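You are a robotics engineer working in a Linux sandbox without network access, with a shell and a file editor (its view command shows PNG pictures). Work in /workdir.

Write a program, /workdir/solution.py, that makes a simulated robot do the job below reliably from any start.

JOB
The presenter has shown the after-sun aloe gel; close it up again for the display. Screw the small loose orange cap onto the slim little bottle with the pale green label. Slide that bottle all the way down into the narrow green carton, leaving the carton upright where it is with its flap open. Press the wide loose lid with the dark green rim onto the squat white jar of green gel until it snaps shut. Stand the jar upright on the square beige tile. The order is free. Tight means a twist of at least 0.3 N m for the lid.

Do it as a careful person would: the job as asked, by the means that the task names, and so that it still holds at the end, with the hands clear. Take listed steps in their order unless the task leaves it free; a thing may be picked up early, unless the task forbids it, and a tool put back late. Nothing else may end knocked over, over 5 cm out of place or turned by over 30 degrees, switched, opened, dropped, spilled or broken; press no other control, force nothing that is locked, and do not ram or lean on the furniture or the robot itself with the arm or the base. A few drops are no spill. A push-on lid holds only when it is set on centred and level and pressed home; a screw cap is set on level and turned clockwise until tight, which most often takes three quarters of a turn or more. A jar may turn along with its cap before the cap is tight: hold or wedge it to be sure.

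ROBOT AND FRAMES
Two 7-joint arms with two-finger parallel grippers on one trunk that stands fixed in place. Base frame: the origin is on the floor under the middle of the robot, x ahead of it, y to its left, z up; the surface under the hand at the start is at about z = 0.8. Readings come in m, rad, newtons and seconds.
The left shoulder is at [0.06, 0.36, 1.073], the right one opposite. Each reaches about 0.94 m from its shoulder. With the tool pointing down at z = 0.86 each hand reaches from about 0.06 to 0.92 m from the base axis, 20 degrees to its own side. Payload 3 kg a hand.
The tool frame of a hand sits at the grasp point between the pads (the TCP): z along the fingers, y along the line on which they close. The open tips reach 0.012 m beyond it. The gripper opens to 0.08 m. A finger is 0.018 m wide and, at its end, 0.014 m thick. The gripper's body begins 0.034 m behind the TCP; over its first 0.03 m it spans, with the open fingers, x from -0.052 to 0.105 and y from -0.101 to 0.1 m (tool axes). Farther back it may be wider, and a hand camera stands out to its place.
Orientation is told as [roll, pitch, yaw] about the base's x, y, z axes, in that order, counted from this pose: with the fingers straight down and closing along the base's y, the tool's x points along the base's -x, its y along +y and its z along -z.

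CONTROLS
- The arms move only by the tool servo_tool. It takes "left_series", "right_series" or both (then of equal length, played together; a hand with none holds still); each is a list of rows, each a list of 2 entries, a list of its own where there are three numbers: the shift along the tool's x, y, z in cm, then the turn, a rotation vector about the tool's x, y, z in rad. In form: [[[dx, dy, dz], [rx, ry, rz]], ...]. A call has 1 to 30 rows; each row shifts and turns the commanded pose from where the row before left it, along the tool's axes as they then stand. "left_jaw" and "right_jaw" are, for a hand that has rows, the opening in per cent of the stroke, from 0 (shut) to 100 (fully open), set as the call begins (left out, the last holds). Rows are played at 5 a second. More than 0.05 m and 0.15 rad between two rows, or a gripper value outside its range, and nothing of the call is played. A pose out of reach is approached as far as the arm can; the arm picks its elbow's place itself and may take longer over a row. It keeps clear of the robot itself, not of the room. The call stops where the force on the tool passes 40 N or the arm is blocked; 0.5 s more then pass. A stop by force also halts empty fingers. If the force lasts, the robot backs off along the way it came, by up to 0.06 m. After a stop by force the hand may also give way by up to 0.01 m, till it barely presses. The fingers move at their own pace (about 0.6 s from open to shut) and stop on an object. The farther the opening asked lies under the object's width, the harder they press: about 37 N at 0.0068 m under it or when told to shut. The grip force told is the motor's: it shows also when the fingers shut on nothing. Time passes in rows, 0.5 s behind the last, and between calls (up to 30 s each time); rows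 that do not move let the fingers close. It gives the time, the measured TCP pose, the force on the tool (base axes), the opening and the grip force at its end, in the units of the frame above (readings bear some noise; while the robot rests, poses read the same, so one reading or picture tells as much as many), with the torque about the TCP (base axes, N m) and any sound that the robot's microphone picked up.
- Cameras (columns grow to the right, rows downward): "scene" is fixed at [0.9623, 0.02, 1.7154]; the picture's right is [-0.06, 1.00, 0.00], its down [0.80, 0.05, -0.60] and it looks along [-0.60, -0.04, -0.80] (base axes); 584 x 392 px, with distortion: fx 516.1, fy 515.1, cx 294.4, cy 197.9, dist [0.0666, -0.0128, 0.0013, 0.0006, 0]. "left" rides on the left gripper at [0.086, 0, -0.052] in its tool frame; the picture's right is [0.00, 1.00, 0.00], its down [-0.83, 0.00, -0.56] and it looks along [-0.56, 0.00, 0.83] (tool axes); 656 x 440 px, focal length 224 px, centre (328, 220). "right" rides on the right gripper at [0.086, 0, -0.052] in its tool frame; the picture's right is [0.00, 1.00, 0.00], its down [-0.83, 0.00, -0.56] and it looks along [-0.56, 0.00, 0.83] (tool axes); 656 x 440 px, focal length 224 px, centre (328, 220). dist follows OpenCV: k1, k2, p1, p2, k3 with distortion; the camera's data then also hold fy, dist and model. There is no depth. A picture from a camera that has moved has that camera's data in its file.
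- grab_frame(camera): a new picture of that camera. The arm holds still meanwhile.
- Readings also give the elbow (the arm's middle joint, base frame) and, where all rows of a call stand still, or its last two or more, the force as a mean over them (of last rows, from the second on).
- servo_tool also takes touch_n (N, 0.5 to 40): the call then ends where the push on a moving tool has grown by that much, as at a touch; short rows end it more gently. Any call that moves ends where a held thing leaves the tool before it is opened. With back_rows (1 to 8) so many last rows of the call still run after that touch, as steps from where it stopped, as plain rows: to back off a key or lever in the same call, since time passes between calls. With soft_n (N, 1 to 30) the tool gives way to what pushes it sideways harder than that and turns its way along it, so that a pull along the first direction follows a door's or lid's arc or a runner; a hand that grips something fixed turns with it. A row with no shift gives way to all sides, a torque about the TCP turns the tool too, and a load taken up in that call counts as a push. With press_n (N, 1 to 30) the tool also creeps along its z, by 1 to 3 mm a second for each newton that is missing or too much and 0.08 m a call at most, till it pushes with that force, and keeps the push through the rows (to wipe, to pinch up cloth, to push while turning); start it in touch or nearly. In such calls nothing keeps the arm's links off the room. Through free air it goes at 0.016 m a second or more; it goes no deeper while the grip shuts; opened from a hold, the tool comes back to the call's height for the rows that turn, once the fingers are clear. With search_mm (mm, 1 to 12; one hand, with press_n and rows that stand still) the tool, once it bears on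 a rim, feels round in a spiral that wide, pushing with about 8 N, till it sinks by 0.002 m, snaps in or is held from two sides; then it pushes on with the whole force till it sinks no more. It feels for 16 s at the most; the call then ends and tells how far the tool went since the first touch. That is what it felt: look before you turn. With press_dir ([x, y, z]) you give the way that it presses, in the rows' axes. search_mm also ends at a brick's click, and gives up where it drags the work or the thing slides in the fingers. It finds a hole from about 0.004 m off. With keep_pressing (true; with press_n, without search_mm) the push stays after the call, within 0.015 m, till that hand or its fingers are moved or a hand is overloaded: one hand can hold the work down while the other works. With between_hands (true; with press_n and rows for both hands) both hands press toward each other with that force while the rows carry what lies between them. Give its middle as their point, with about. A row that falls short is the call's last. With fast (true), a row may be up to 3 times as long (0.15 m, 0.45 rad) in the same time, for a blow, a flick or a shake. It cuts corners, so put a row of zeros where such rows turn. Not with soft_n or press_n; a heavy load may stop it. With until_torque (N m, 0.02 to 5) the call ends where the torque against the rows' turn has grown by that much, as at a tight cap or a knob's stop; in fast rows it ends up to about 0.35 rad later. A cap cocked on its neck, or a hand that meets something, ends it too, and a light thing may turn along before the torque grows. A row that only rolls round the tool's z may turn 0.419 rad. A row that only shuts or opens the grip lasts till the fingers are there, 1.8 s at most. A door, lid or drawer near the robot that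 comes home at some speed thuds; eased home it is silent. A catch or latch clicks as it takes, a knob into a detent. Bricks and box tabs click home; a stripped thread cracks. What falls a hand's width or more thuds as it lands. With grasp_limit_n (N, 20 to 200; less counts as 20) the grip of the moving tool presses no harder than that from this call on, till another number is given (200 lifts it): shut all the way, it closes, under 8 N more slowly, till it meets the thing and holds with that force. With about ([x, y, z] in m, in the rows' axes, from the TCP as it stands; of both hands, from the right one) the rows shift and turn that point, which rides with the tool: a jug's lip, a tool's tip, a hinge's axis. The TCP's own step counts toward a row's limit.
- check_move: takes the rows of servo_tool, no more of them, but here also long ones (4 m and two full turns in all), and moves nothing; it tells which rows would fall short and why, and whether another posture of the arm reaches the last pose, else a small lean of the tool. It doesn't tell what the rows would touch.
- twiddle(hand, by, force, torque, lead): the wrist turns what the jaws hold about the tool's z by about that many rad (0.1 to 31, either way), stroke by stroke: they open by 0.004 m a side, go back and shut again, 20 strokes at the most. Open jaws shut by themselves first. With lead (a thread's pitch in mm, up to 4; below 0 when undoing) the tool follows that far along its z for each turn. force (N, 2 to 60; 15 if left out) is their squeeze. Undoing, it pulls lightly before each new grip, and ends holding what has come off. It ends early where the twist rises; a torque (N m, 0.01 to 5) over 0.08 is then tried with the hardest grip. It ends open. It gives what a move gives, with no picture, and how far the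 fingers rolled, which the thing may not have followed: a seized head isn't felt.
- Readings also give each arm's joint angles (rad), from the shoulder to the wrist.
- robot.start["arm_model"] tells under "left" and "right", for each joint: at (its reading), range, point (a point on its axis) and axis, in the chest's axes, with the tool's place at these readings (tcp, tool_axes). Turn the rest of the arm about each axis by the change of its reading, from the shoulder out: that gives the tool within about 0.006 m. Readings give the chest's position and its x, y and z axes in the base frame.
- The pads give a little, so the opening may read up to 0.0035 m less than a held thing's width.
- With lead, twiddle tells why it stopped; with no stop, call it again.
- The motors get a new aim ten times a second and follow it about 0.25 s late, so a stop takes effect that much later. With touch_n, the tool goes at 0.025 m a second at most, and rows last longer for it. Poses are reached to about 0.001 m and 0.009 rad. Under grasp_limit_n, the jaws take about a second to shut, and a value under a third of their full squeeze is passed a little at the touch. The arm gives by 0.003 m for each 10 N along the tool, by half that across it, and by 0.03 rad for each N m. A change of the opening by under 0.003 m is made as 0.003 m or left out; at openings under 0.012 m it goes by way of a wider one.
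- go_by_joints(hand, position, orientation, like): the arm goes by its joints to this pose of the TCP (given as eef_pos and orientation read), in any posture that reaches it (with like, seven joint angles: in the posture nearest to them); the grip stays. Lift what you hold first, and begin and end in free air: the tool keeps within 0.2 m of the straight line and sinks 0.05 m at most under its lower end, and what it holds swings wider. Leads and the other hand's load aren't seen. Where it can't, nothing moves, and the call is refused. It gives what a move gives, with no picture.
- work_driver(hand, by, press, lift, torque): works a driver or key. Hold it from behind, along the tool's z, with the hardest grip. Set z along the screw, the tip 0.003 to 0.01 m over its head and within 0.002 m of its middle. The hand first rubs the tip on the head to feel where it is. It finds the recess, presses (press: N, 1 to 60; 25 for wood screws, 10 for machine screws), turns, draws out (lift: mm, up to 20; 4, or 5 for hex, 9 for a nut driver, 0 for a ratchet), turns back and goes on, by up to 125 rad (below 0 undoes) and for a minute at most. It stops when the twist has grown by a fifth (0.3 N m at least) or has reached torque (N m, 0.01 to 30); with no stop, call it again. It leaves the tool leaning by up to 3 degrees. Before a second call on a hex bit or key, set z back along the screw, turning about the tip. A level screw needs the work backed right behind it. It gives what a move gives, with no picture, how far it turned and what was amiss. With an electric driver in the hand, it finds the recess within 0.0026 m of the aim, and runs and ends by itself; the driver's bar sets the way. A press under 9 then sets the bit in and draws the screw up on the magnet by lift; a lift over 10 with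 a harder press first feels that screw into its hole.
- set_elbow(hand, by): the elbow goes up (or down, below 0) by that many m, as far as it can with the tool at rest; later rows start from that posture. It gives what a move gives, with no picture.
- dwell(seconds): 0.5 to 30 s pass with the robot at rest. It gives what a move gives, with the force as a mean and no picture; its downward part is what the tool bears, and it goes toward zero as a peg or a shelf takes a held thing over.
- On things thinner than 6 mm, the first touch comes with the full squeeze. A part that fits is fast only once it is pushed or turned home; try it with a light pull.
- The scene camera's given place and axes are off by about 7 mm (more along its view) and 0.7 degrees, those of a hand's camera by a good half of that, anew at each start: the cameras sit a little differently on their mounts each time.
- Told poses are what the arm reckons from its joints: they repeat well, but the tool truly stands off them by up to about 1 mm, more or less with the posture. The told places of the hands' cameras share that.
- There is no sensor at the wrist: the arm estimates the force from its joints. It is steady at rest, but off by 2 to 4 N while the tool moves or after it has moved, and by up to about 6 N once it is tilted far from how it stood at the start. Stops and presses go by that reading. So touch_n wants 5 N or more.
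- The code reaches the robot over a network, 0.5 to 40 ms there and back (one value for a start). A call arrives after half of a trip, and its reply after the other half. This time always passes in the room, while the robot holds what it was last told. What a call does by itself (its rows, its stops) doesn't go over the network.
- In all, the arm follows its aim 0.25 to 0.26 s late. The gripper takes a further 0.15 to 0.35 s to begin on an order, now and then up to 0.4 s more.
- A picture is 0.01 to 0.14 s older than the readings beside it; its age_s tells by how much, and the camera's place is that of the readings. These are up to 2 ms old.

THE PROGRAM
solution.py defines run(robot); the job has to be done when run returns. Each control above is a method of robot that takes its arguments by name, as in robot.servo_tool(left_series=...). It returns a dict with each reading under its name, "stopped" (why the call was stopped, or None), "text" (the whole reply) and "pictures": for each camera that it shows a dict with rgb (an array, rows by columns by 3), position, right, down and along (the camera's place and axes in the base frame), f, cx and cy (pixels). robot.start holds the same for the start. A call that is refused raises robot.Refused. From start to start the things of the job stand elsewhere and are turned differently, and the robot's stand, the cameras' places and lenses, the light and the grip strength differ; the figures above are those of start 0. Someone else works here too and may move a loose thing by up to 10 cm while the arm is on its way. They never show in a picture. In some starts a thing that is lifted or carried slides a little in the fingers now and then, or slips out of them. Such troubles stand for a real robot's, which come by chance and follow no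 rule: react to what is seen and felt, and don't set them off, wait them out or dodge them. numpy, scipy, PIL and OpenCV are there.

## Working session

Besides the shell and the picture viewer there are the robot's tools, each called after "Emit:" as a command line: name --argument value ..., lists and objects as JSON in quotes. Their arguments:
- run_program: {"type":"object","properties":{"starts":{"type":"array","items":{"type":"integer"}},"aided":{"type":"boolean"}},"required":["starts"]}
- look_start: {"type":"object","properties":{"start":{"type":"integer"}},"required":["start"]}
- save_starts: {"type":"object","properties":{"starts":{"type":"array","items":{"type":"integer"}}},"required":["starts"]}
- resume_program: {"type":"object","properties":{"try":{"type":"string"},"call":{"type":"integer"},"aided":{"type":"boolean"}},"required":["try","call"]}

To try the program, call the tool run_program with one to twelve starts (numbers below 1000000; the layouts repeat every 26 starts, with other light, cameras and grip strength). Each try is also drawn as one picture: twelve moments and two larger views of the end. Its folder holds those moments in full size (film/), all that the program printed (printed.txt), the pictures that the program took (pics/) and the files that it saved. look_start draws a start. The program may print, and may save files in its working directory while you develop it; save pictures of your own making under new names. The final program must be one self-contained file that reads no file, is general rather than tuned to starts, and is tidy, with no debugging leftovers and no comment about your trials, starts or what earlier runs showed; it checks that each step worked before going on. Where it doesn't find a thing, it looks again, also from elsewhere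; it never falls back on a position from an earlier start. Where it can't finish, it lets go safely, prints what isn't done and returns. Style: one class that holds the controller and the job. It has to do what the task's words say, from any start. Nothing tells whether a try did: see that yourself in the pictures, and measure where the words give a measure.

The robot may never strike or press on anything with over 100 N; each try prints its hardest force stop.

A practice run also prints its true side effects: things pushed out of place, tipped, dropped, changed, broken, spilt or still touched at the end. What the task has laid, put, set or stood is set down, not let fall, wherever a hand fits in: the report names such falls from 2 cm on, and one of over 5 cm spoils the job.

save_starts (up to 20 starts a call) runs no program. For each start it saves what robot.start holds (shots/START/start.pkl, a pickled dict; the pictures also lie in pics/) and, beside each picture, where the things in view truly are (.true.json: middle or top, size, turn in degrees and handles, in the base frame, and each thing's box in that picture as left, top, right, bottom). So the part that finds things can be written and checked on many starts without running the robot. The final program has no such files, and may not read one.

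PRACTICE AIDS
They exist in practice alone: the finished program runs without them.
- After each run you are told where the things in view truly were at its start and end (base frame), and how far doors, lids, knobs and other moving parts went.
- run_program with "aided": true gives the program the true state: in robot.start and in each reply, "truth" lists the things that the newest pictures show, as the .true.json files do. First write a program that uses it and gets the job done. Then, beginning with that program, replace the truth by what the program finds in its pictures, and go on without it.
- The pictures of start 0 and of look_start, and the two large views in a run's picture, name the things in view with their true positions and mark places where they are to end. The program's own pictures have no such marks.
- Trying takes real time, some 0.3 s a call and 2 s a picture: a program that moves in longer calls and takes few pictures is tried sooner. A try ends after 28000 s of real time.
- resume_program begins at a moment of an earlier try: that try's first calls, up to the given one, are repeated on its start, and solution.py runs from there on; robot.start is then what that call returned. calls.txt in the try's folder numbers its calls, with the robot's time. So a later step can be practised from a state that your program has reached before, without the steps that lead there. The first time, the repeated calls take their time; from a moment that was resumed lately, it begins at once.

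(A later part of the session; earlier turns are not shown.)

```bash
cd /workdir/dev; cat src/d_job.py
```

```text
    # ---- Picking and placing ----

    def held(self, hand, pose=None):
        """The place of the hand's load with the hand at that pose, or where it is aimed."""
        pose, grip = self.aim[hand] if pose is None else pose, self.load[hand][1]
        return np.r_[placed(grip[:3], pose)[0], pose[3:] + grip[3:]]

    def over(self, hand, point, yaw):
        """The pose at which the hand's load is upright with its foot at the point."""
        pose = np.r_[np.zeros(3), -self.load[hand][1][3:5], yaw]
        pose[:3] = point[:3] - self.held(hand, pose)[:3]
        return pose

    def sight(self, hand, name, pose):
        """Goes to the pose and finds the thing anew from there, else from higher up and other sides.

        A fallen thing shows too little from some sides; then its place from the survey stands."""
        high = max(pose[2] + 0.02, TABLE + 0.2 - (self.load[hand][1][2] if self.load[hand] else 0.0))
        way = np.sign(self.mid_yaw(hand, pose) - pose[5])
        for lookout in [pose] + [np.r_[self.at[name][:2], high, 0.0, 0.0, pose[5] + turn * way] for turn in (1.2, 2.4)]:
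            self.travel(hand, lookout)
            if self.observe(hand, name) or self.at[name][4]:
                return
        raise RuntimeError(f"the {name} is not where it was")

    def approach(self, hand, name, plan, *heights):
        """Comes in to these heights over the planned pose, and gives the pose that suits the thing as last seen."""
        top = GRIP[name][0] if name in GRIP else 0.0
        for _ in range(4):
            pose, before = plan(), self.obstacles()
            if pose is None:
                raise RuntimeError(f"the {hand} hand cannot get at the {name}")
            for height in heights:
                was, near = self.at[name], backed(pose, height)
                self.sight(hand, name, near)
                if np.abs(self.obstacles() - before).max() > 0.01:
                    break
                if abs(self.aim[hand][5] - near[5]) > 0.5:
                    self.travel(hand, near)
                pose = pose + np.r_[along(self.at[name], top) - along(was, top), np.zeros(3)]
            else:
                return pose
        raise RuntimeError(f"the {name} does not stay where it was seen")

    def holds(self, name):
        """The ways to take a thing as it rests, best first: height along it, width there and leans of the hand."""
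        height, width, _ = GRIP[name]
        body = [(z, 2 * ROUND[name][0]) for z in (0.06, 0.085, 0.025) if "bottle" in name]
        if self.at[name][4] == 0:
            return [(height, width, (0.0,)), (height, width, LEANS)] + [(*hold, (-0.8, 0.8, 1.2)) for hold in body[:2]]
        ends = [END_TO_END] if name == "cap" and lies(self.at[name]) else []
        return [(height, width, STEEP)] + [(*hold, (0.0, *LEANS)) for hold in [(height, width)] + body + ends]

    def grip_stance(self, hand, name, hold=None, place=None, without=()):
        """The pose for taking a thing with that hold, from straight above if none is given, or None."""
        place = self.at[name] if place is None else place
        height, width, leans = hold or (*GRIP[name][:2], (0.0,))
        point = along(place, height)
        point[2] = max(point[2], lowest(name, place) + GRIP["cap"][0])
        yaws = None
        if lies(place):
            yaw = place[5] + np.pi / 2 * ((height, width) == END_TO_END)
            yaws = [yaw] if leans == STEEP else [yaw, yaw + np.pi]
        return self.stance(hand, point, GRIP[name][2], (name, *without), leans, yaws)

    def clasp(self, hand, name):
        """Shuts the fingers on a thing. As the carton cracks in a full grip, they only just meet its two widths."""
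        for gap in (0.043, 0.0365) if "carton" in name else (0.0,):
            self.jaws(hand, gap)
            if self.now[hand + "_gripper_force"] > 3.0:
                return

    def pick(self, hand, name, hold=None):
        self.park(OTHER[hand])
        width, gap = (hold or GRIP[name])[1], GRIP[name][2]
        self.jaws(hand, gap)
        afar = 0.2 - GRIP[name][0] * (self.at[name][4] == 0)
        pose = self.approach(hand, name, lambda: self.grip_stance(hand, name, hold), afar, 0.04)
        self.move(hand, backed(pose, 0.04), backed(pose, 0.018))
        if self.touch(hand, pose, 8.0) and self.pose(hand)[2] > pose[2] + 0.002:
            raise RuntimeError(f"the fingers met something above the {name}")
        if self.pose(hand)[2] < pose[2] - 0.001:
            self.move(hand, raised(self.aim[hand], 0.001))
        self.clasp(hand, name)
        if not -0.004 < self.opening(hand) - width < (0.008 if self.at[name][4] else 0.001):
            self.jaws(hand, gap)
            raise RuntimeError(f"the fingers missed the {name}")
        place, at = self.at.pop(name), self.pose(hand)
        foot, axis = (place - at)[:3] @ turn_of(at), turn_of(place)[:, 2] @ turn_of(at)
        self.load[hand] = (name, np.array([foot[0], 0.0, foot[2], 0.0, np.arctan2(axis[0], axis[2]), 0.0]))
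        self.gap[hand] = width
        self.move(hand, backed(pose, 0.025), step=0.01)
        self.move(hand, backed(pose, 0.06), step=0.02)
        if name in CLOSED:
            self.check_whole(hand, place)
        self.observe(hand)

    def settled(self, hand, pose, ground):
        """The place where the load comes to rest if it is let go at that pose, on ground of that height."""
        rest, radius = self.held(hand, pose), ROUND[self.load[hand][0]][0]
        if abs(rest[4]) < 0.5:
            return np.r_[rest[:2], ground, np.zeros(3)]
        return np.r_[rest[:2], ground + radius, 0.0, np.pi / 2, rest[5] + np.pi * (rest[4] < 0)]

    def put_stance(self, hand, place):
        """The pose that sets the load on the place: upright, or else lying so that it can be stood up next."""
        name, grip = self.load[hand]
        radius, height = ROUND[name]
        wanted = np.pi / 2 * (abs(self.held(hand)[4]) > 2.4) - grip[4]
        leans = [lean for lean in wanted + np.arange(0, 0.5 * np.arctan(2 * radius / height), 0.1) if abs(lean) < 0.9]
        fallback = None
        for lean in leans + [self.aim[hand][4]]:
            point = place[:3] - [0, 0, lowest(name, self.held(hand, np.array([0, 0, 0, 0, lean, 0.0])))]
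            for pose in self.stances(hand, point, GRIP[name][2], leans=(lean,), laden=True):
                pose[2] = point[2]
                rest = self.settled(hand, pose, place[2])
                if not lies(rest) or self.grip_stance(hand, name, (*GRIP[name][:2], STEEP), rest) is not None:
                    return pose
                fallback = pose if fallback is None else fallback
        return fallback

    def put(self, hand, place):
        name, pose = self.load[hand][0], self.put_stance(hand, place)
        if pose is None:
            raise RuntimeError(f"there is no room to put the {name} down")
        self.travel(hand, raised(pose, 0.03))
        if not self.touch(hand, raised(pose, -0.015), step=0.002):
            raise RuntimeError(f"the {name} did not come to stand")
        self.at[name] = self.settled(hand, self.aim[hand], place[2])
        self.release(hand, GRIP[name][2])
        self.move(hand, backed(self.aim[hand], 0.05))

    def release(self, hand, gap):
        """Eases the grip and opens it by stages, so that the fingers do not flick the load aside."""
        self.load[hand], width = None, self.opening(hand)
        for stage in (width - 0.0015, width + 0.002, gap):
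            self.jaws(hand, float(np.clip(stage, 0.0, STROKE)))

    def regrip(self, hand):
        """Takes a fresh, full grip of the load while the table or the other hand bears it."""
        name, grip = self.load[hand]
        height, width, gap = GRIP[name]
        self.release(hand, gap)
        self.move(hand, raised(self.aim[hand], height + grip[2]))
        self.jaws(hand, 0.0)
        self.load[hand], self.gap[hand] = (name, np.r_[grip[:2], -height, grip[3:]]), width

    def set_on(self, hand, seat, yaws, depth):
        """Lowers a cap or lid at points ever farther round its seat, at these yaws in turn, till it passes the rim."""
        name, self.heard = self.load[hand][0], ""
        for k, yaw in zip(range(20), cycle(yaws)):
            aside = 0.0005 * np.sqrt(k) * np.array([np.cos(2.4 * k), np.sin(2.4 * k), 0.0])
            pose = self.over(hand, seat[:3] + aside, yaw)
            above = raised(pose, depth + 0.004)
            self.move(hand, raised(self.aim[hand], above[2] - self.aim[hand][2]) if k else raised(above, 0.01), above)
            if not self.touch(hand, raised(pose, -0.006), step=0.003):
                raise RuntimeError(f"there is nothing under the {name}")
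            if "snap" in self.heard or self.pose(hand)[2] < pose[2] + 0.5 * depth:
                return
        raise RuntimeError(f"the {name} does not go over the rim")

    def by_space(self, spots, near, skip=(), least=0.0):
        """Those spots with that much bare table around them, the roomiest and nearest first."""
        points = np.vstack([self.obstacles(skip), self.clutter])
        tall = np.where(points[:, 2] > TABLE + 0.07, 0.06, 0.0)
        apart = np.linalg.norm(points[:, :2] - spots[:, None, :2], axis=2)
        merit = 5 * (apart - tall).min(axis=1, initial=0.12) - np.linalg.norm(spots - near[:3], axis=1)
        return [spots[k] for k in np.argsort(-merit) if apart[k].min(initial=1.0) > least]

    def free_spot(self, name, hands, near):
        """A bare place with room around it that all these hands reach."""
        spots = block([0.3, -0.4, TABLE], [0.8, 0.44, TABLE], (26, 43, 1))
        for hand in hands:
            spots = spots[np.abs(np.linalg.norm((spots - self.shoulder(hand))[:, :2], axis=1) - 0.59) < 0.14]
        for spot in self.by_space(spots, near, (name,), ROUND[name][0] + 0.02):
            place = np.r_[spot, np.zeros(3)]
            if all(self.grip_stance(hand, name, place=place) is not None for hand in hands):
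                return place
        raise RuntimeError(f"there is no free spot for the {name}")

    def taker(self, name, first, without=()):
        """A hand and a hold with which a thing can be taken where it is, or None."""
        return next(((hand, hold) for hold in self.holds(name) for hand in (first, OTHER[first])
                     if self.grip_stance(hand, name, hold, without=without) is not None), None)

    def bring(self, name, to):
        """Sets a thing on a free spot within reach of the hand 'to'."""
        hand, hold = self.taker(name, to) or (None, None)
        if hand is None:
            raise RuntimeError(f"no hand can get at the {name}")
        spot = self.free_spot(name, {hand, to}, self.at[name])
        self.pick(hand, name, hold)
        self.put(hand, spot)

    def lay_open(self, name, hand):
        """Moves as few things as will do for the hand to take this one from above; a fallen one is moved once."""
        others = sorted(set(ROUND) & set(self.at) - {name})
        few = [(), *combinations(others, 1)]
        for moves in few + [(name,), *combinations(others, 2)] + [(*first, name) for first in few[1:]]:
            if ((name in moves or not self.at[name][4] and self.grip_stance(hand, name, without=moves) is not None)
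                    and all(self.taker(moved, hand, moves[:k]) for k, moved in enumerate(moves))):
                for moved in moves:
                    self.bring(moved, hand)
                return
        raise RuntimeError(f"the {name} is hemmed in")

    def take(self, hand, name):
        """Gets a thing into the hand, gripped from straight above, also out of the other hand."""
        if self.load[OTHER[hand]]:
            self.put(OTHER[hand], self.free_spot(name, HANDS, self.aim[OTHER[hand]]))
        if not self.load[hand]:
            self.lay_open(name, hand)
            self.pick(hand, name)

    def make_ready(self, *names):
        """Checks that these things have been found, and stands up those that have fallen over."""
        for _ in range(6):
            for name in names:
                if name not in self.at:
                    raise RuntimeError(f"the {name} is not to be seen")
            if self.upset and "cap" in names:
                self.study_cap()
            fallen = [name for name in names if self.at[name][4]]
            if not fallen:
                return
            self.lay_open(fallen[0], "left")
            self.survey()
        raise RuntimeError(f"the {fallen[0]} does not stand up")

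    # ---- The bottle ----

    def stroke_stance(self, hand):
        """The first pose of a long clockwise stroke over the bottle, or None."""
        point = self.at["bottle"][:3] + [0, 0, GRIP["capped bottle"][0]]
        first, last = (np.r_[point, 0.0, 0.0, self.mid_yaw(hand, point) + yaw] for yaw in (2.4, -2.4))
        room = self.room(hand, between(first, last, 1.0, 0.15), self.obstacles(("bottle", "cap")), GRIP["cap"][2])
        return first if room > 0.01 and self.comes_to(hand, first) and self.reaches(hand, last) else None

    def screw(self, hand, angle, sink=0.0):
        """Turns the load clockwise about the upright through its top, sinking by that much on the way."""
        start = self.aim[hand]
        top = along(self.held(hand), ROUND[self.load[hand][0]][1] - 0.008)
        poses = []
        for share in np.linspace(0.0, 1.0, 2 + int(abs(angle) / 0.12))[1:]:
            turned = np.r_[top - [0, 0, sink * share], 0.0, 0.0, -angle * share]
            poses.append(np.r_[placed(start[:3] - top, turned)[0], start[3:] + turned[3:]])
        return self.glide(hand, *poses)

    def screw_cap_on(self, hand):
        """Screws the cap onto the standing bottle and lifts the two by it."""
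        if self.stroke_stance(hand) is None:
            self.bring("bottle", hand)
        self.take(hand, "cap")
        self.begun.add("capped bottle")
        yaw = self.approach(hand, "bottle", lambda: self.stroke_stance(hand), 0.04)[5]
        self.set_on(hand, raised(self.at["bottle"], 0.112), [yaw], 0.0095)
        seat = self.pose(hand)[2]
        self.glide(hand, raised(self.aim[hand], -0.0025))
        stopped = self.screw(hand, 4.8, 0.0024)
        self.check_loads()
        cap = np.r_[self.load[hand][1][:3], np.zeros(3)]
        self.load[hand] = ("capped bottle", raised(cap, -CLOSED["capped bottle"][2]))
        sunk, place = seat - self.pose(hand)[2], self.at.pop("bottle")
        self.move(hand, raised(self.aim[hand], 0.04), step=0.01)
        self.check_whole(hand, place)
        self.observe(hand)
        if stopped or sunk < 0.0012:
            raise RuntimeError("the cap did not take the thread")

    def meeting(self, hand):
        """Where the bottle's foot is held, and the poses from which the other hand grips it from the side.

        It is so high that the level forearm passes over everything on the table."""
        helper, points = OTHER[hand], np.vstack([self.obstacles(), self.clutter])
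        spots = block([0.45, -0.05, 1.03], [0.6, 0.1, 1.09], (4, 4, 3)) * [1, SIDE[hand], 1]
        for spot in self.by_space(spots, self.aim[hand]):
            side = np.r_[spot, 0.0, -1.45, SIDE[hand] * np.pi / 2]
            ready = side - np.r_[0.0, 0.07 * SIDE[hand], np.zeros(4)]
            foot = np.r_[spot - [0, 0, 0.05], 0.0, 0.0, self.mid_yaw(hand, spot) + 2.0]
            top = self.over(hand, foot, foot[5])
            if (self.room(helper, [side, ready], points, STROKE) > 0.025
                    and self.room(hand, between(top, top - [0, 0, 0, 0, 0, 4.0], 1.0, 0.3), points, 0.044, True) > 0.025
                    and self.reaches(helper, side, ready) and self.reaches(hand, top)):
                return foot, ready, side
        raise RuntimeError("there is no room for the hands to meet")

    def tighten_cap(self, hand):
        """The other hand holds the bottle while this one twists the cap tight."""
        helper = OTHER[hand]
        foot, ready, side = self.meeting(hand)
        self.travel(hand, self.over(hand, foot, foot[5]))
        self.observe(hand)
        self.move(hand, self.over(hand, foot, foot[5]))
        self.jaws(helper, STROKE)
        above = np.r_[ready[0], ready[1] - 0.08 * SIDE[hand], 1.18, ready[3:]]
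        self.move(helper, above)
        try:
            self.move(helper, ready - np.r_[0.0, 0.02 * SIDE[hand], np.zeros(4)], ready)
            self.move(helper, side, step=0.02)
            self.jaws(helper, 0.0)
            if abs(self.opening(helper) - 2 * ROUND["bottle"][0]) > 0.004:
                raise RuntimeError("the bottle is not between the fingers")
            self.twist(hand)
            self.made_fast.add("cap")
            self.regrip(hand)
        finally:
            self.jaws(helper, STROKE)
            self.move(helper, ready, above)
            self.park(helper)

    def twist(self, hand):
        """Turns the cap on till the fingers slip, and checks the twist that the two wrists have felt."""
        def between_wrists():
            return (self.now[hand + "_torque"][2] - self.now[OTHER[hand] + "_torque"][2]) / 2

        slack, felt = between_wrists(), []
        for step in range(16):
            self.screw(hand, 0.23)
            self.check_loads()
            felt.append(between_wrists() - slack)
            if step >= 9 and np.convolve(felt, np.ones(3) / 3, "valid").max() > TIGHT:
                self.screw(hand, -0.03)
                return
        raise RuntimeError("the cap does not get tight")

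    def carton_stance(self, hand):
        """The pose with the fingertips just over the carton's mouth, clear of the flap, or None."""
        place = self.at["carton"]
        yaws = [place[5] + turn + off for turn in (0.0, np.pi) for off in (-0.5, 0.0, 0.5)]
        return self.stance(hand, place[:3] + [0, 0, CARTON[2] + TIP + 0.002], 0.032, ("carton", "capped bottle"),
                           yaws=yaws, least=0.005)

    def box_bottle(self, hand):
        pose = self.approach(hand, "carton", lambda: self.carton_stance(hand), 0.19)
        mouth = self.over(hand, raised(self.at["carton"], CARTON[2] + 0.008), pose[5])
        self.move(hand, raised(mouth, 0.02), mouth, step=0.02)
        self.begun.add("full carton")
        deep = raised(mouth, pose[2] - mouth[2])
        if self.touch(hand, deep, step=0.005) and self.pose(hand)[2] > deep[2] + 0.005:
            raise RuntimeError("the bottle caught on the carton")
        self.release(hand, 0.032)
        self.at["full carton"] = self.at.pop("carton")
        self.park(hand)

    def smooth_flap(self, hand, yaw):
        """Strokes the full carton's flap out and down with the shut fingers, as a fall may have bent it up."""
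        way = np.array([[out, 0.0, CARTON[2] + TIP + up] for out, up in ((0.01, 0.025), (0.03, 0.0035))])
        inner, outer = (np.r_[point, 0.0, 0.0, yaw] for point in placed(way, self.at["full carton"]))
        self.jaws(hand, 0.0)
        self.travel(hand, raised(inner, 0.04))
        self.move(hand, inner, outer, step=0.005)
        self.move(hand, inner, step=0.01)

    def put_carton_back(self):
        """Takes the full carton by its sides and stands it where it was before something fell against it."""
        places = (self.at["full carton"], self.carton_home)
        if not self.by_space(self.carton_home[None, :3], self.carton_home, ("full carton", "tile"), 0.02):
            raise RuntimeError("the carton's place is taken")
        for hand, turn in product(HANDS, (0.0, np.pi)):
            here, there = (self.stance(hand, along(place, 0.128), STROKE, ("full carton",), yaws=[place[5] + turn])
                           for place in places)
            if here is not None and there is not None:
                self.smooth_flap(hand, here[5])
                self.jaws(hand, STROKE)
                self.move(hand, raised(here, 0.03), here, step=0.01)
                self.clasp(hand, "full carton")
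                self.load[hand] = ("upset carton", raised(np.zeros(6), self.at.pop("full carton")[2] - here[2]))
                self.move(hand, raised(here, 0.03), step=0.01)
                self.travel(hand, raised(there, 0.03))
                self.touch(hand, raised(there, -0.005), step=0.002)
                self.release(hand, STROKE)
                return self.park(hand)
        raise RuntimeError("no hand can get at the carton")

    def bottle_is_packed(self):
        if "full carton" not in self.at or self.carton_home is None:
            return "full carton" in self.at
        off = self.at["full carton"] - self.carton_home
        return np.linalg.norm(off[:2]) < 0.03 and abs(wrapped(off[5])) < 0.35

    def pack_bottle(self):
        if "full carton" in self.at:
            return self.put_carton_back()
        for _ in range(3):
            if "upset carton" in self.at:
                self.lay_open("upset carton", "left" if self.carton_home[1] > 0 else "right")
                self.survey()
        self.make_ready("carton", *(["capped bottle"] if "capped bottle" in self.at else ["bottle", "cap"]))
        if "bottle" in self.at:
            self.screw_cap_on("left")
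        if "cap" not in self.made_fast:
            self.take("left", "capped bottle")
            self.tighten_cap("left")
        hand = next((hand for hand in HANDS if self.carton_stance(hand) is not None), "left")
        self.take(hand, "capped bottle")
        self.box_bottle(hand)

    # ---- The jar ----

    def lid_stance(self, hand):
        return self.stance(hand, along(self.at["jar"], GRIP["shut jar"][0]), STROKE, ("jar", "lid"))

    def tile_stance(self, hand):
        """The pose over the tile's middle, or near it, at which the hand can stand the jar, or None."""
        points = along(self.at["tile"], TILE[1] + GRIP["shut jar"][0]) + np.vstack([np.zeros(3), 0.012 * circle(6)])
        poses = (self.stance(hand, point, STROKE, ("jar", "shut jar")) for point in points)
        return next((pose for pose in poses if pose is not None), None)

    def shut_jar(self, hand):
        """Presses the lid onto the standing jar till it snaps, and lifts the two by it."""
        if self.lid_stance(hand) is None:
            self.bring("jar", hand)
        self.take(hand, "lid")
        self.begun.add("shut jar")
        yaw = self.approach(hand, "jar", lambda: self.lid_stance(hand), 0.07)[5]
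        seat, others = raised(self.at["jar"], 0.0448), self.obstacles(("jar",))
        twisted = max(yaw - 0.2, yaw + 0.2, key=lambda to: self.room(hand, [self.over(hand, seat, to)], others, STROKE))
        self.set_on(hand, seat, [yaw, twisted], 0.0045)
        for _ in range(6):
            self.glide(hand, raised(self.aim[hand], -0.003), step=0.002)
            if "snap" in self.heard or self.now[hand + "_ft_force"][2] > 26:
                break
        if "snap" not in self.heard:
            raise RuntimeError("the lid did not snap")
        self.made_fast.add("lid")
        self.move(hand, self.pose(hand))
        grip, place = self.load[hand][1], self.at.pop("jar")
        self.load[hand] = ("shut jar", np.r_[grip[:2], place[2] - self.aim[hand][2], np.zeros(3)])
        self.regrip(hand)
        self.move(hand, raised(self.aim[hand], 0.025), step=0.005)

    def jar_is_stood(self):
        if not {"shut jar", "tile"} <= set(self.at) or "lid" not in self.made_fast:
            return False
        jar, tile = self.at["shut jar"], self.at["tile"]
        return jar[4] == 0 and np.abs((jar - tile)[:3] @ turn_of(tile))[:2].max() < TILE[0] - ROUND["jar"][0]

    def stand_jar(self):
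        self.make_ready("tile", *(["shut jar"] if "shut jar" in self.at else ["jar", "lid"]))
        hands = sorted(HANDS[::-1], key=lambda hand: (self.tile_stance(hand) is None) + 2 * sum(
            self.grip_stance(hand, name) is None for name in ("jar", "lid") if name in self.at))
        if "jar" in self.at:
            self.shut_jar(hands[0])
        hand = next((hand for hand in hands if self.tile_stance(hand) is not None), hands[0])
        self.take(hand, "shut jar")
        self.made_fast.add("lid")
        pose = self.approach(hand, "tile", lambda: self.tile_stance(hand), 0.11)
        self.put(hand, np.r_[pose[:2], TABLE + TILE[1]])
        self.park(hand)

    # ---- The job ----

    def let_go(self, hand):
        """Sets down what the hand holds, on a free spot if it can, and takes the hand out of the way."""
        self.aim[hand] = self.pose(hand)
        with suppress(*self.setbacks):
            if self.load[hand]:
                self.move(hand, raised(self.aim[hand], 0.05), step=0.01)
                self.observe(hand)
        with suppress(*self.setbacks):
            if self.load[hand]:
                self.put(hand, self.free_spot(self.load[hand][0], (hand,), self.aim[hand]))
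        with suppress(*self.setbacks):
            if self.load[hand]:
                self.touch(hand, raised(self.aim[hand], TABLE - self.aim[hand][2]))
                self.release(hand, GRIP[self.load[hand][0]][2])
        with suppress(*self.setbacks):
            self.park(hand)

    def work(self):
        """Does what the table shows to be undone; after a setback, lets go and begins with the other task."""
        tasks = [(self.pack_bottle, self.bottle_is_packed, "the bottle is not capped and boxed where the carton stood"),
                 (self.stand_jar, self.jar_is_stood, "the jar is not shut and on its tile")]
        for tries_left in range(10, -1, -1):
            try:
                self.survey()
                undone = [task for task, is_done, _ in tasks if not is_done()]
                if not undone or not tries_left:
                    break
                for task in undone:
                    task()
            except self.setbacks as setback:
                print("Setback:", setback)
                for hand in HANDS:
                    self.let_go(hand)
                self.upset, self.slant = True, self.chance.uniform(-2.0, 2.0)
                tasks.reverse()
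        for _, is_done, lack in tasks:
            if not is_done():
                print("Not done:", lack)
```

```bash
cd /workdir/dev; cat src/a_head.py
```

```text
"""Closes up the aloe gel: caps the bottle and boxes it, shuts the jar and stands it on its tile.

Things are found by fitting models of their colours and outlines to the hand cameras' pictures.
A hand's pose and a thing's place are both [x, y, z, roll, pitch, yaw]; a place is that of the thing's foot.
"""
from contextlib import suppress
from itertools import combinations, cycle, product
from types import SimpleNamespace

import cv2
import numpy as np
from scipy.ndimage import binary_opening, map_coordinates
from scipy.optimize import least_squares
from scipy.spatial.transform import Rotation

HANDS = ("left", "right")
OTHER = {"left": "right", "right": "left"}
SIDE = {"left": 1.0, "right": -1.0}
DOWN = np.diag([-1.0, 1.0, -1.0])
STILL = [[0.0, 0.0, 0.0], [0.0, 0.0, 0.0]]
STROKE = 0.08  # the widest opening
TIP = 0.012  # how far the fingertips reach beyond the TCP
TABLE = 0.8
HIGH = 1.14  # the height from which a hand comes in
TIGHT = 0.33  # the twist, in N m, that the cap has to take

# Radius and height of the round things. A carton that has fallen over is handled as one, whichever side is up.
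ROUND = {"cap": (0.012, 0.016), "bottle": (0.015, 0.122), "capped bottle": (0.015, 0.126),
         "lid": (0.036, 0.0095), "jar": (0.032, 0.049), "shut jar": (0.036, 0.053), "upset carton": (0.0215, 0.136)}
# Height of the TCP over the thing's foot, the width gripped there and the opening to come with.
GRIP = {"cap": (0.0142, 0.024, 0.044), "bottle": (0.121, 0.0175, 0.044),
        "capped bottle": (0.124, 0.024, 0.044), "lid": (0.0142, 0.072, 0.08),
        "jar": (0.035, 0.064, 0.08), "shut jar": (0.05, 0.072, 0.08), "upset carton": (0.118, 0.0415, 0.07)}
# The body and the top of a thing that has been closed, and the height of the top's foot.
CLOSED = {"capped bottle": ("bottle", "cap", 0.11), "shut jar": ("jar", "lid", 0.044)}
# The things that have gone into another.
PARTS = {"capped bottle": ("cap",), "shut jar": ("lid",), "full carton": ("bottle", "cap")}
# Half the widths, and the height.
CARTON = (0.020, 0.023, 0.136)
TILE = (0.06, 0.012)
# Leans of the hand to get past a neighbour and to take a fallen thing; the hold on a fallen cap's two ends.
LEANS = (-0.45, -0.3, -0.15, 0.15, 0.3)
STEEP = (0.8,)
END_TO_END = (0.008, 0.016)
# The hand and the wrist without the fingers: low and high corners of boxes in the tool frame.
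HAND_BOXES = [[-0.026, -0.104, -0.125, 0.026, 0.104, -0.034],
              [-0.053, -0.018, -0.088, 0.0, 0.018, -0.048],
              [0.0, -0.016, -0.105, 0.108, 0.016, -0.05],
              [-0.047, -0.047, -0.31, 0.047, 0.047, -0.11],
              [-0.03, -0.097, -0.168, 0.03, 0.097, -0.11]]

# A hand camera's place and axes as built, in the hand's frame (the base's axes when it points down).
MOUNT = (DOWN @ [0.0864, 0.0, -0.0521], DOWN @ [[0, -0.8269, -0.5623], [1, 0, 0], [0, -0.5623, 0.8269]])
MOUNT_PLAY = np.array([0.013, 0.013, 0.027])  # how far from there it may sit, along those axes
# Ranges of log(red / green), log(blue / green) and log(green), each less the cloth's.
COLOURS = {"cloth": ((-0.03, 0.03), (-0.03, 0.03), (-0.9, 0.6)),
           "beige": ((0.06, 0.14), (-0.12, -0.02), (-0.7, 0.5)),
           "orange": ((0.0, 0.35), (-1.5, -0.38), (-1.1, 0.6)),
           "amber": ((-0.07, 0.35), (-1.5, -0.14), (-1.1, 0.8)),
           "teal": ((-1.2, -0.28), (0.03, 0.35), (-2.5, -0.3)),
           "white": ((-0.24, -0.07), (0.0, 0.2), (-0.7, 0.7)),
           "pale": ((-0.27, -0.1), (-0.3, -0.08), (-0.8, 0.7)),
           "bleached": ((-0.27, -0.1), (-0.1, 0.0), (-0.8, 0.9)),
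           "deep": ((-0.5, -0.14), (-0.4, 0.1), (-3.0, -0.35))}
COLOUR_SLACK = (0.025, 0.03, 0.15)
SURE = 0.5  # the score from which a match counts
# The left hand's x, y, z and pitch for each round of looking over the table.
LOOKOUTS = [[(0.55, 0.3, 1.13, 0.33), (0.52, 0.06, 1.14, 0.42)], [(0.66, 0.2, 1.1, 0.2)], [(0.45, 0.18, 1.1, 0.6)]]


def turn_of(pose):
    """The rotation of a pose or a place, as a matrix."""
    return Rotation.from_euler("xyz", pose[..., 3:]).as_matrix()


def axes(pose):
    """The tool's axes, as columns."""
    return turn_of(pose) @ DOWN


def placed(points, pose):
    """Points of a thing's own frame where they are at its pose, or at each of several."""
    return points @ np.swapaxes(turn_of(pose), -1, -2) + pose[..., None, :3]


def along(place, height):
    """The point of a thing's axis at that height over its foot."""
    return placed(np.array([0.0, 0.0, height]), place)[0]


def lies(place):
    """Whether a thing at that place is on its side."""
    return 0 < place[4] < np.pi


def lowest(name, place):
    return placed(SOLIDS[name][0], place)[:, 2].min()


def best_of(matches):
    """The match with the highest score."""
    return max(matches, key=lambda match: match[0])


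def wrapped(angle):
    return (angle + np.pi) % (2 * np.pi) - np.pi


def raised(pose, by):
    return pose + np.array([0.0, 0.0, by, 0.0, 0.0, 0.0])


def backed(pose, by):
    """The pose drawn back along the fingers."""
    return pose - np.r_[by * axes(pose)[:, 2], 0.0, 0.0, 0.0]


def way_out(pose, height):
    """The poses by which a hand draws back along its fingers and then rises to that height."""
    back = backed(pose, np.clip(height - pose[2], 0.0, 0.16))
    return [back, raised(back, max(height - back[2], 0.0))]


def between(start, goal, step, turn):
    """Evenly spaced poses after start, up to goal."""
    change = goal - start
    count = np.ceil(max(np.linalg.norm(change[:3]) / step, np.abs(change[3:]).sum() / turn, 1.0))
    return [start + change * share for share in np.arange(1, count + 1) / count]


def circle(count):
    angle = np.linspace(0.0, 2 * np.pi, count, endpoint=False)
    return np.c_[np.cos(angle), np.sin(angle), np.zeros(count)]


def drum(radius, *heights, count=36):
    return np.vstack([radius * circle(count) + [0, 0, z] for z in heights])


def block(low, high, counts=(2, 2, 2)):
    """A grid of points that fills a box."""
    return np.stack(np.meshgrid(*map(np.linspace, low, high, counts)), -1).reshape(-1, 3)


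def finger_boxes(gap):
    return [[-0.0105, near, back, 0.0105, near + thick, front]
            for thick, back, front in ((0.016, -0.014, TIP), (0.029, -0.036, -0.014))
            for near in (-gap / 2 - thick, gap / 2)]


def altered(view, **changes):
    return SimpleNamespace(**{**vars(view), **changes})


def eye(view):
    return placed(view.mount[0], view.pose)[0]


def project(view, points):
    local = (points - eye(view)) @ (turn_of(view.pose) @ view.mount[1])
    return view.focal * local[..., :2] / np.maximum(local[..., 2:], 1e-3) + view.centre


def pixels(image, at):
    """The image's values at these points; beyond it, those of its border."""
    at = np.clip(at + 0.5, 0, np.array(image.shape[::-1]) - 1).astype(int)
    return image[at[..., 1], at[..., 0]]


def masked(view, solids):
    """The view less what these convex solids cover."""
    free = view.free.copy()
    for points in solids:
        outline = cv2.convexHull(np.clip(project(view, points), -3000, 3000).round().astype(np.int32))
        cv2.fillConvexPoly(free, outline, 0)
        cv2.polylines(free, [outline], True, 0, 4)
    return altered(view, free=free)


# A surface is a row [point, normal] for each of its samples.

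def facing(points, normal):
    return np.c_[points, np.broadcast_to(normal, points.shape)]


def wall(radius, low, high):
    return facing(drum(radius, *np.linspace(low, high, 3), count=12), drum(1.0, 0, 0, 0, count=12))


def disc(inner, outer, height, up=1.0):
    return facing(np.vstack([drum(inner, height, count=6), drum(outer, height, count=10)]), [0, 0, up])


def panel(low, high):
    return facing(block(low, high, (4, 4, 1)), [0, 0, 1.0])


def carton_walls(low, high):
    return np.vstack([facing(block(np.r_[side - half, low], np.r_[side + half, high], counts), np.r_[np.sign(side), 0])
                      for s in (-1, 1) for side, half, counts in (
                          (np.array([s * CARTON[0], 0]), [0, 0.019], (1, 3, 3)),
                          (np.array([0, s * CARTON[1]]), [0.016, 0], (3, 1, 3)))])


def lid_surfaces(foot):
    return [("white", disc(0.008, 0.022, foot + 0.008)),
            ("teal", np.vstack([disc(0.03, 0.032, foot + 0.009), wall(0.035, foot + 0.003, foot + 0.006)]))]


def cap_surfaces(foot):
    side = wall(0.011, foot + 0.003, foot + 0.013)
    ends = [disc(0.003, 0.008, foot + 0.016), disc(0.0102, 0.0102, foot, -1.0)]
    return [("amber", np.vstack([*ends, side])), ("orange", side)]


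def lid_outlines(foot):
    return [("dark", facing(drum(0.0348, foot, foot + 0.0083), 0.0)),
            ("light", facing(drum(0.0258, foot + 0.0077), [0, 0, 1.0]))]


CARTON_SOLIDS = [block([-CARTON[0], -CARTON[1], 0.0], CARTON, (4, 4, 11)),
                 np.array([[CARTON[0] + out, y, CARTON[2] + up] for y in np.linspace(-CARTON[1], CARTON[1], 4)
                           for out, up in ((0.0, 0.0), (0.013, 0.003), (0.026, 0.005), (0.04, 0.008), (0.042, 0.022))])]
# Points all over the convex parts of each thing. The tile's lie within it, as fingers may come close to it.
SOLIDS = {name: [drum(radius, *np.linspace(0, height, 2 + int(height / 0.015)), count=6 + int(radius * 450))]
          for name, (radius, height) in ROUND.items()}
SOLIDS.update({"carton": CARTON_SOLIDS, "full carton": CARTON_SOLIDS, "upset carton": CARTON_SOLIDS[:1],
               "tile": [block([-0.052, -0.052, 0.001], [0.052, 0.052, 0.001], (13, 13, 1))]})
BODY = [("pale", wall(0.014, 0.03, 0.07)), ("white", np.vstack([wall(0.014, 0.008, 0.018), wall(0.014, 0.082, 0.096)]))]
BOX = [("pale", carton_walls(0.025, 0.128)), ("pale", panel([0.025, -0.018, 0.139], [0.054, 0.018, 0.139]))]
# The coloured surfaces by which each thing is known. The middle of the first is the one to look for.
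SURFACES = {
    "cap": cap_surfaces(0.0),
    "bottle": BODY + [("deep", disc(0.001, 0.003, 0.122)),
                      ("amber", facing(drum(0.0108, 0.1062, count=12), 0.7 * circle(12) + [0, 0, 0.3]))],
    "capped bottle": cap_surfaces(0.11) + BODY,
    "lid": lid_surfaces(0.0),
    "jar": [("deep", disc(0.006, 0.016, 0.04)),
            ("white", np.vstack([wall(0.031, 0.012, 0.044), disc(0.031, 0.031, 0.049)]))],
    "shut jar": lid_surfaces(0.044) + [("white in any light", wall(0.031, 0.008, 0.028))],
    "carton": [("deep", panel([-0.012, -0.015, 0.136], [0.012, 0.015, 0.136])),
               ("deep", disc(0.002, 0.005, 0.128))] + BOX,
    "full carton": [("amber", disc(0.002, 0.005, 0.128))] + BOX,
    "upset carton": [("amber", carton_walls(0.004, 0.017)), BOX[0]],
    "tile": [("beige", panel([-0.035, -0.055, 0.012], [0.055, 0.055, 0.012])),
             ("white", panel([-0.057, -0.055, 0.012], [-0.044, 0.055, 0.012])),
             ("cloth", facing(np.clip(drum(0.1, 0.0, count=24), -0.072, 0.072), [0, 0, 1.0]))],
}
KEY = {name: surfaces[0][1][:, 2].mean() for name, surfaces in SURFACES.items()}
LABEL = ("pale", np.vstack([facing(drum(0.0152, 0.0245), [0, 0, 1.0]), facing(drum(0.0152, 0.075), [0, 0, -1.0])]))
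OPENING = ("dark", facing(block([-0.0177, -0.0208, 0.136], [0.0177, 0.0208, 0.136], (2, 2, 1)), 0.0))
FLAP = ("pale", np.array([[x, s * y, z, 0, 0, up] for s in (-1, 1) for x, y, z, up in (
    (0.02, 0.023, 0.136, -1), (0.04, 0.0233, 0.1395, 0), (0.0594, 0.023, 0.143, -1))]))
PADS = [block([-0.009, s * 0.04, -0.0095], [0.0102, s * 0.0492, 0.0046]) for s in (-1, 1)]
# Convex parts with a clear outline. A corner counts unless its normal is turned from the camera.
OUTLINES = {
    "cap": [("orange", facing(drum(0.0116, 0.0003, 0.0154), 0.0))],
    "bottle": [LABEL, ("dark", facing(drum(0.0076, 0.122), [0, 0, 1.0])),
               ("orange", facing(drum(0.01185, 0.105), circle(36)))],
    "capped bottle": [LABEL, ("orange", facing(drum(0.0118, 0.1046, 0.1254), 0.0))],
    "lid": lid_outlines(0.0),
    "jar": [("dark", facing(drum(0.03045, 0.049), circle(36)))],
    "shut jar": lid_outlines(0.044),
    "carton": [OPENING, FLAP],
    "full carton": [OPENING, FLAP],
    "upset carton": [("pale", facing(block([-0.0215, -0.0215, 0.0], [0.0215, 0.0215, 0.136]), 0.0))],
    "tile": [("beige", facing(block([-0.04, -0.06, 0.012], [0.06, 0.06, 0.012], (2, 2, 1)), 0.0))],
    "pads": [("dark", facing(pad - MOUNT[0], pad * [0, 1, 0] * (np.abs(pad) < 0.045))) for pad in PADS],
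}


class AloeGelJob:
    """The controller of the two arms, and the job."""

    def __init__(self, robot):
        self.robot = robot
        self.setbacks = (RuntimeError, ValueError, LookupError, cv2.error, robot.Refused)
        self.now = dict(robot.start)  # the newest readings
        self.aim = {hand: self.pose(hand) for hand in HANDS}  # the commanded poses
        self.gap = {hand: STROKE for hand in HANDS}  # the opening asked, or the width held
        self.load = {hand: None for hand in HANDS}  # a held thing's name and its place in the hand's frame
        self.mount = {hand: (0.0, MOUNT) for hand in HANDS}  # how surely and how each camera sits on its hand
        self.at = {}  # the places of the things on the table
        self.tile = None  # the tile's place as last seen
        self.carton_home = None  # the carton's place before anything fell
        self.clutter = np.zeros((0, 3))  # points over whatever else lies on the table
        self.heard = ""
        self.begun = set()  # the closed, filled or upset things that may be there by now
        self.made_fast = set()  # "cap" and "lid", once known to be tight
        self.upset = False  # whether things may have fallen over
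        self.slant = 0.0  # turns the favoured stance, so that a new try differs from the last
        self.chance = np.random.default_rng(0)
```

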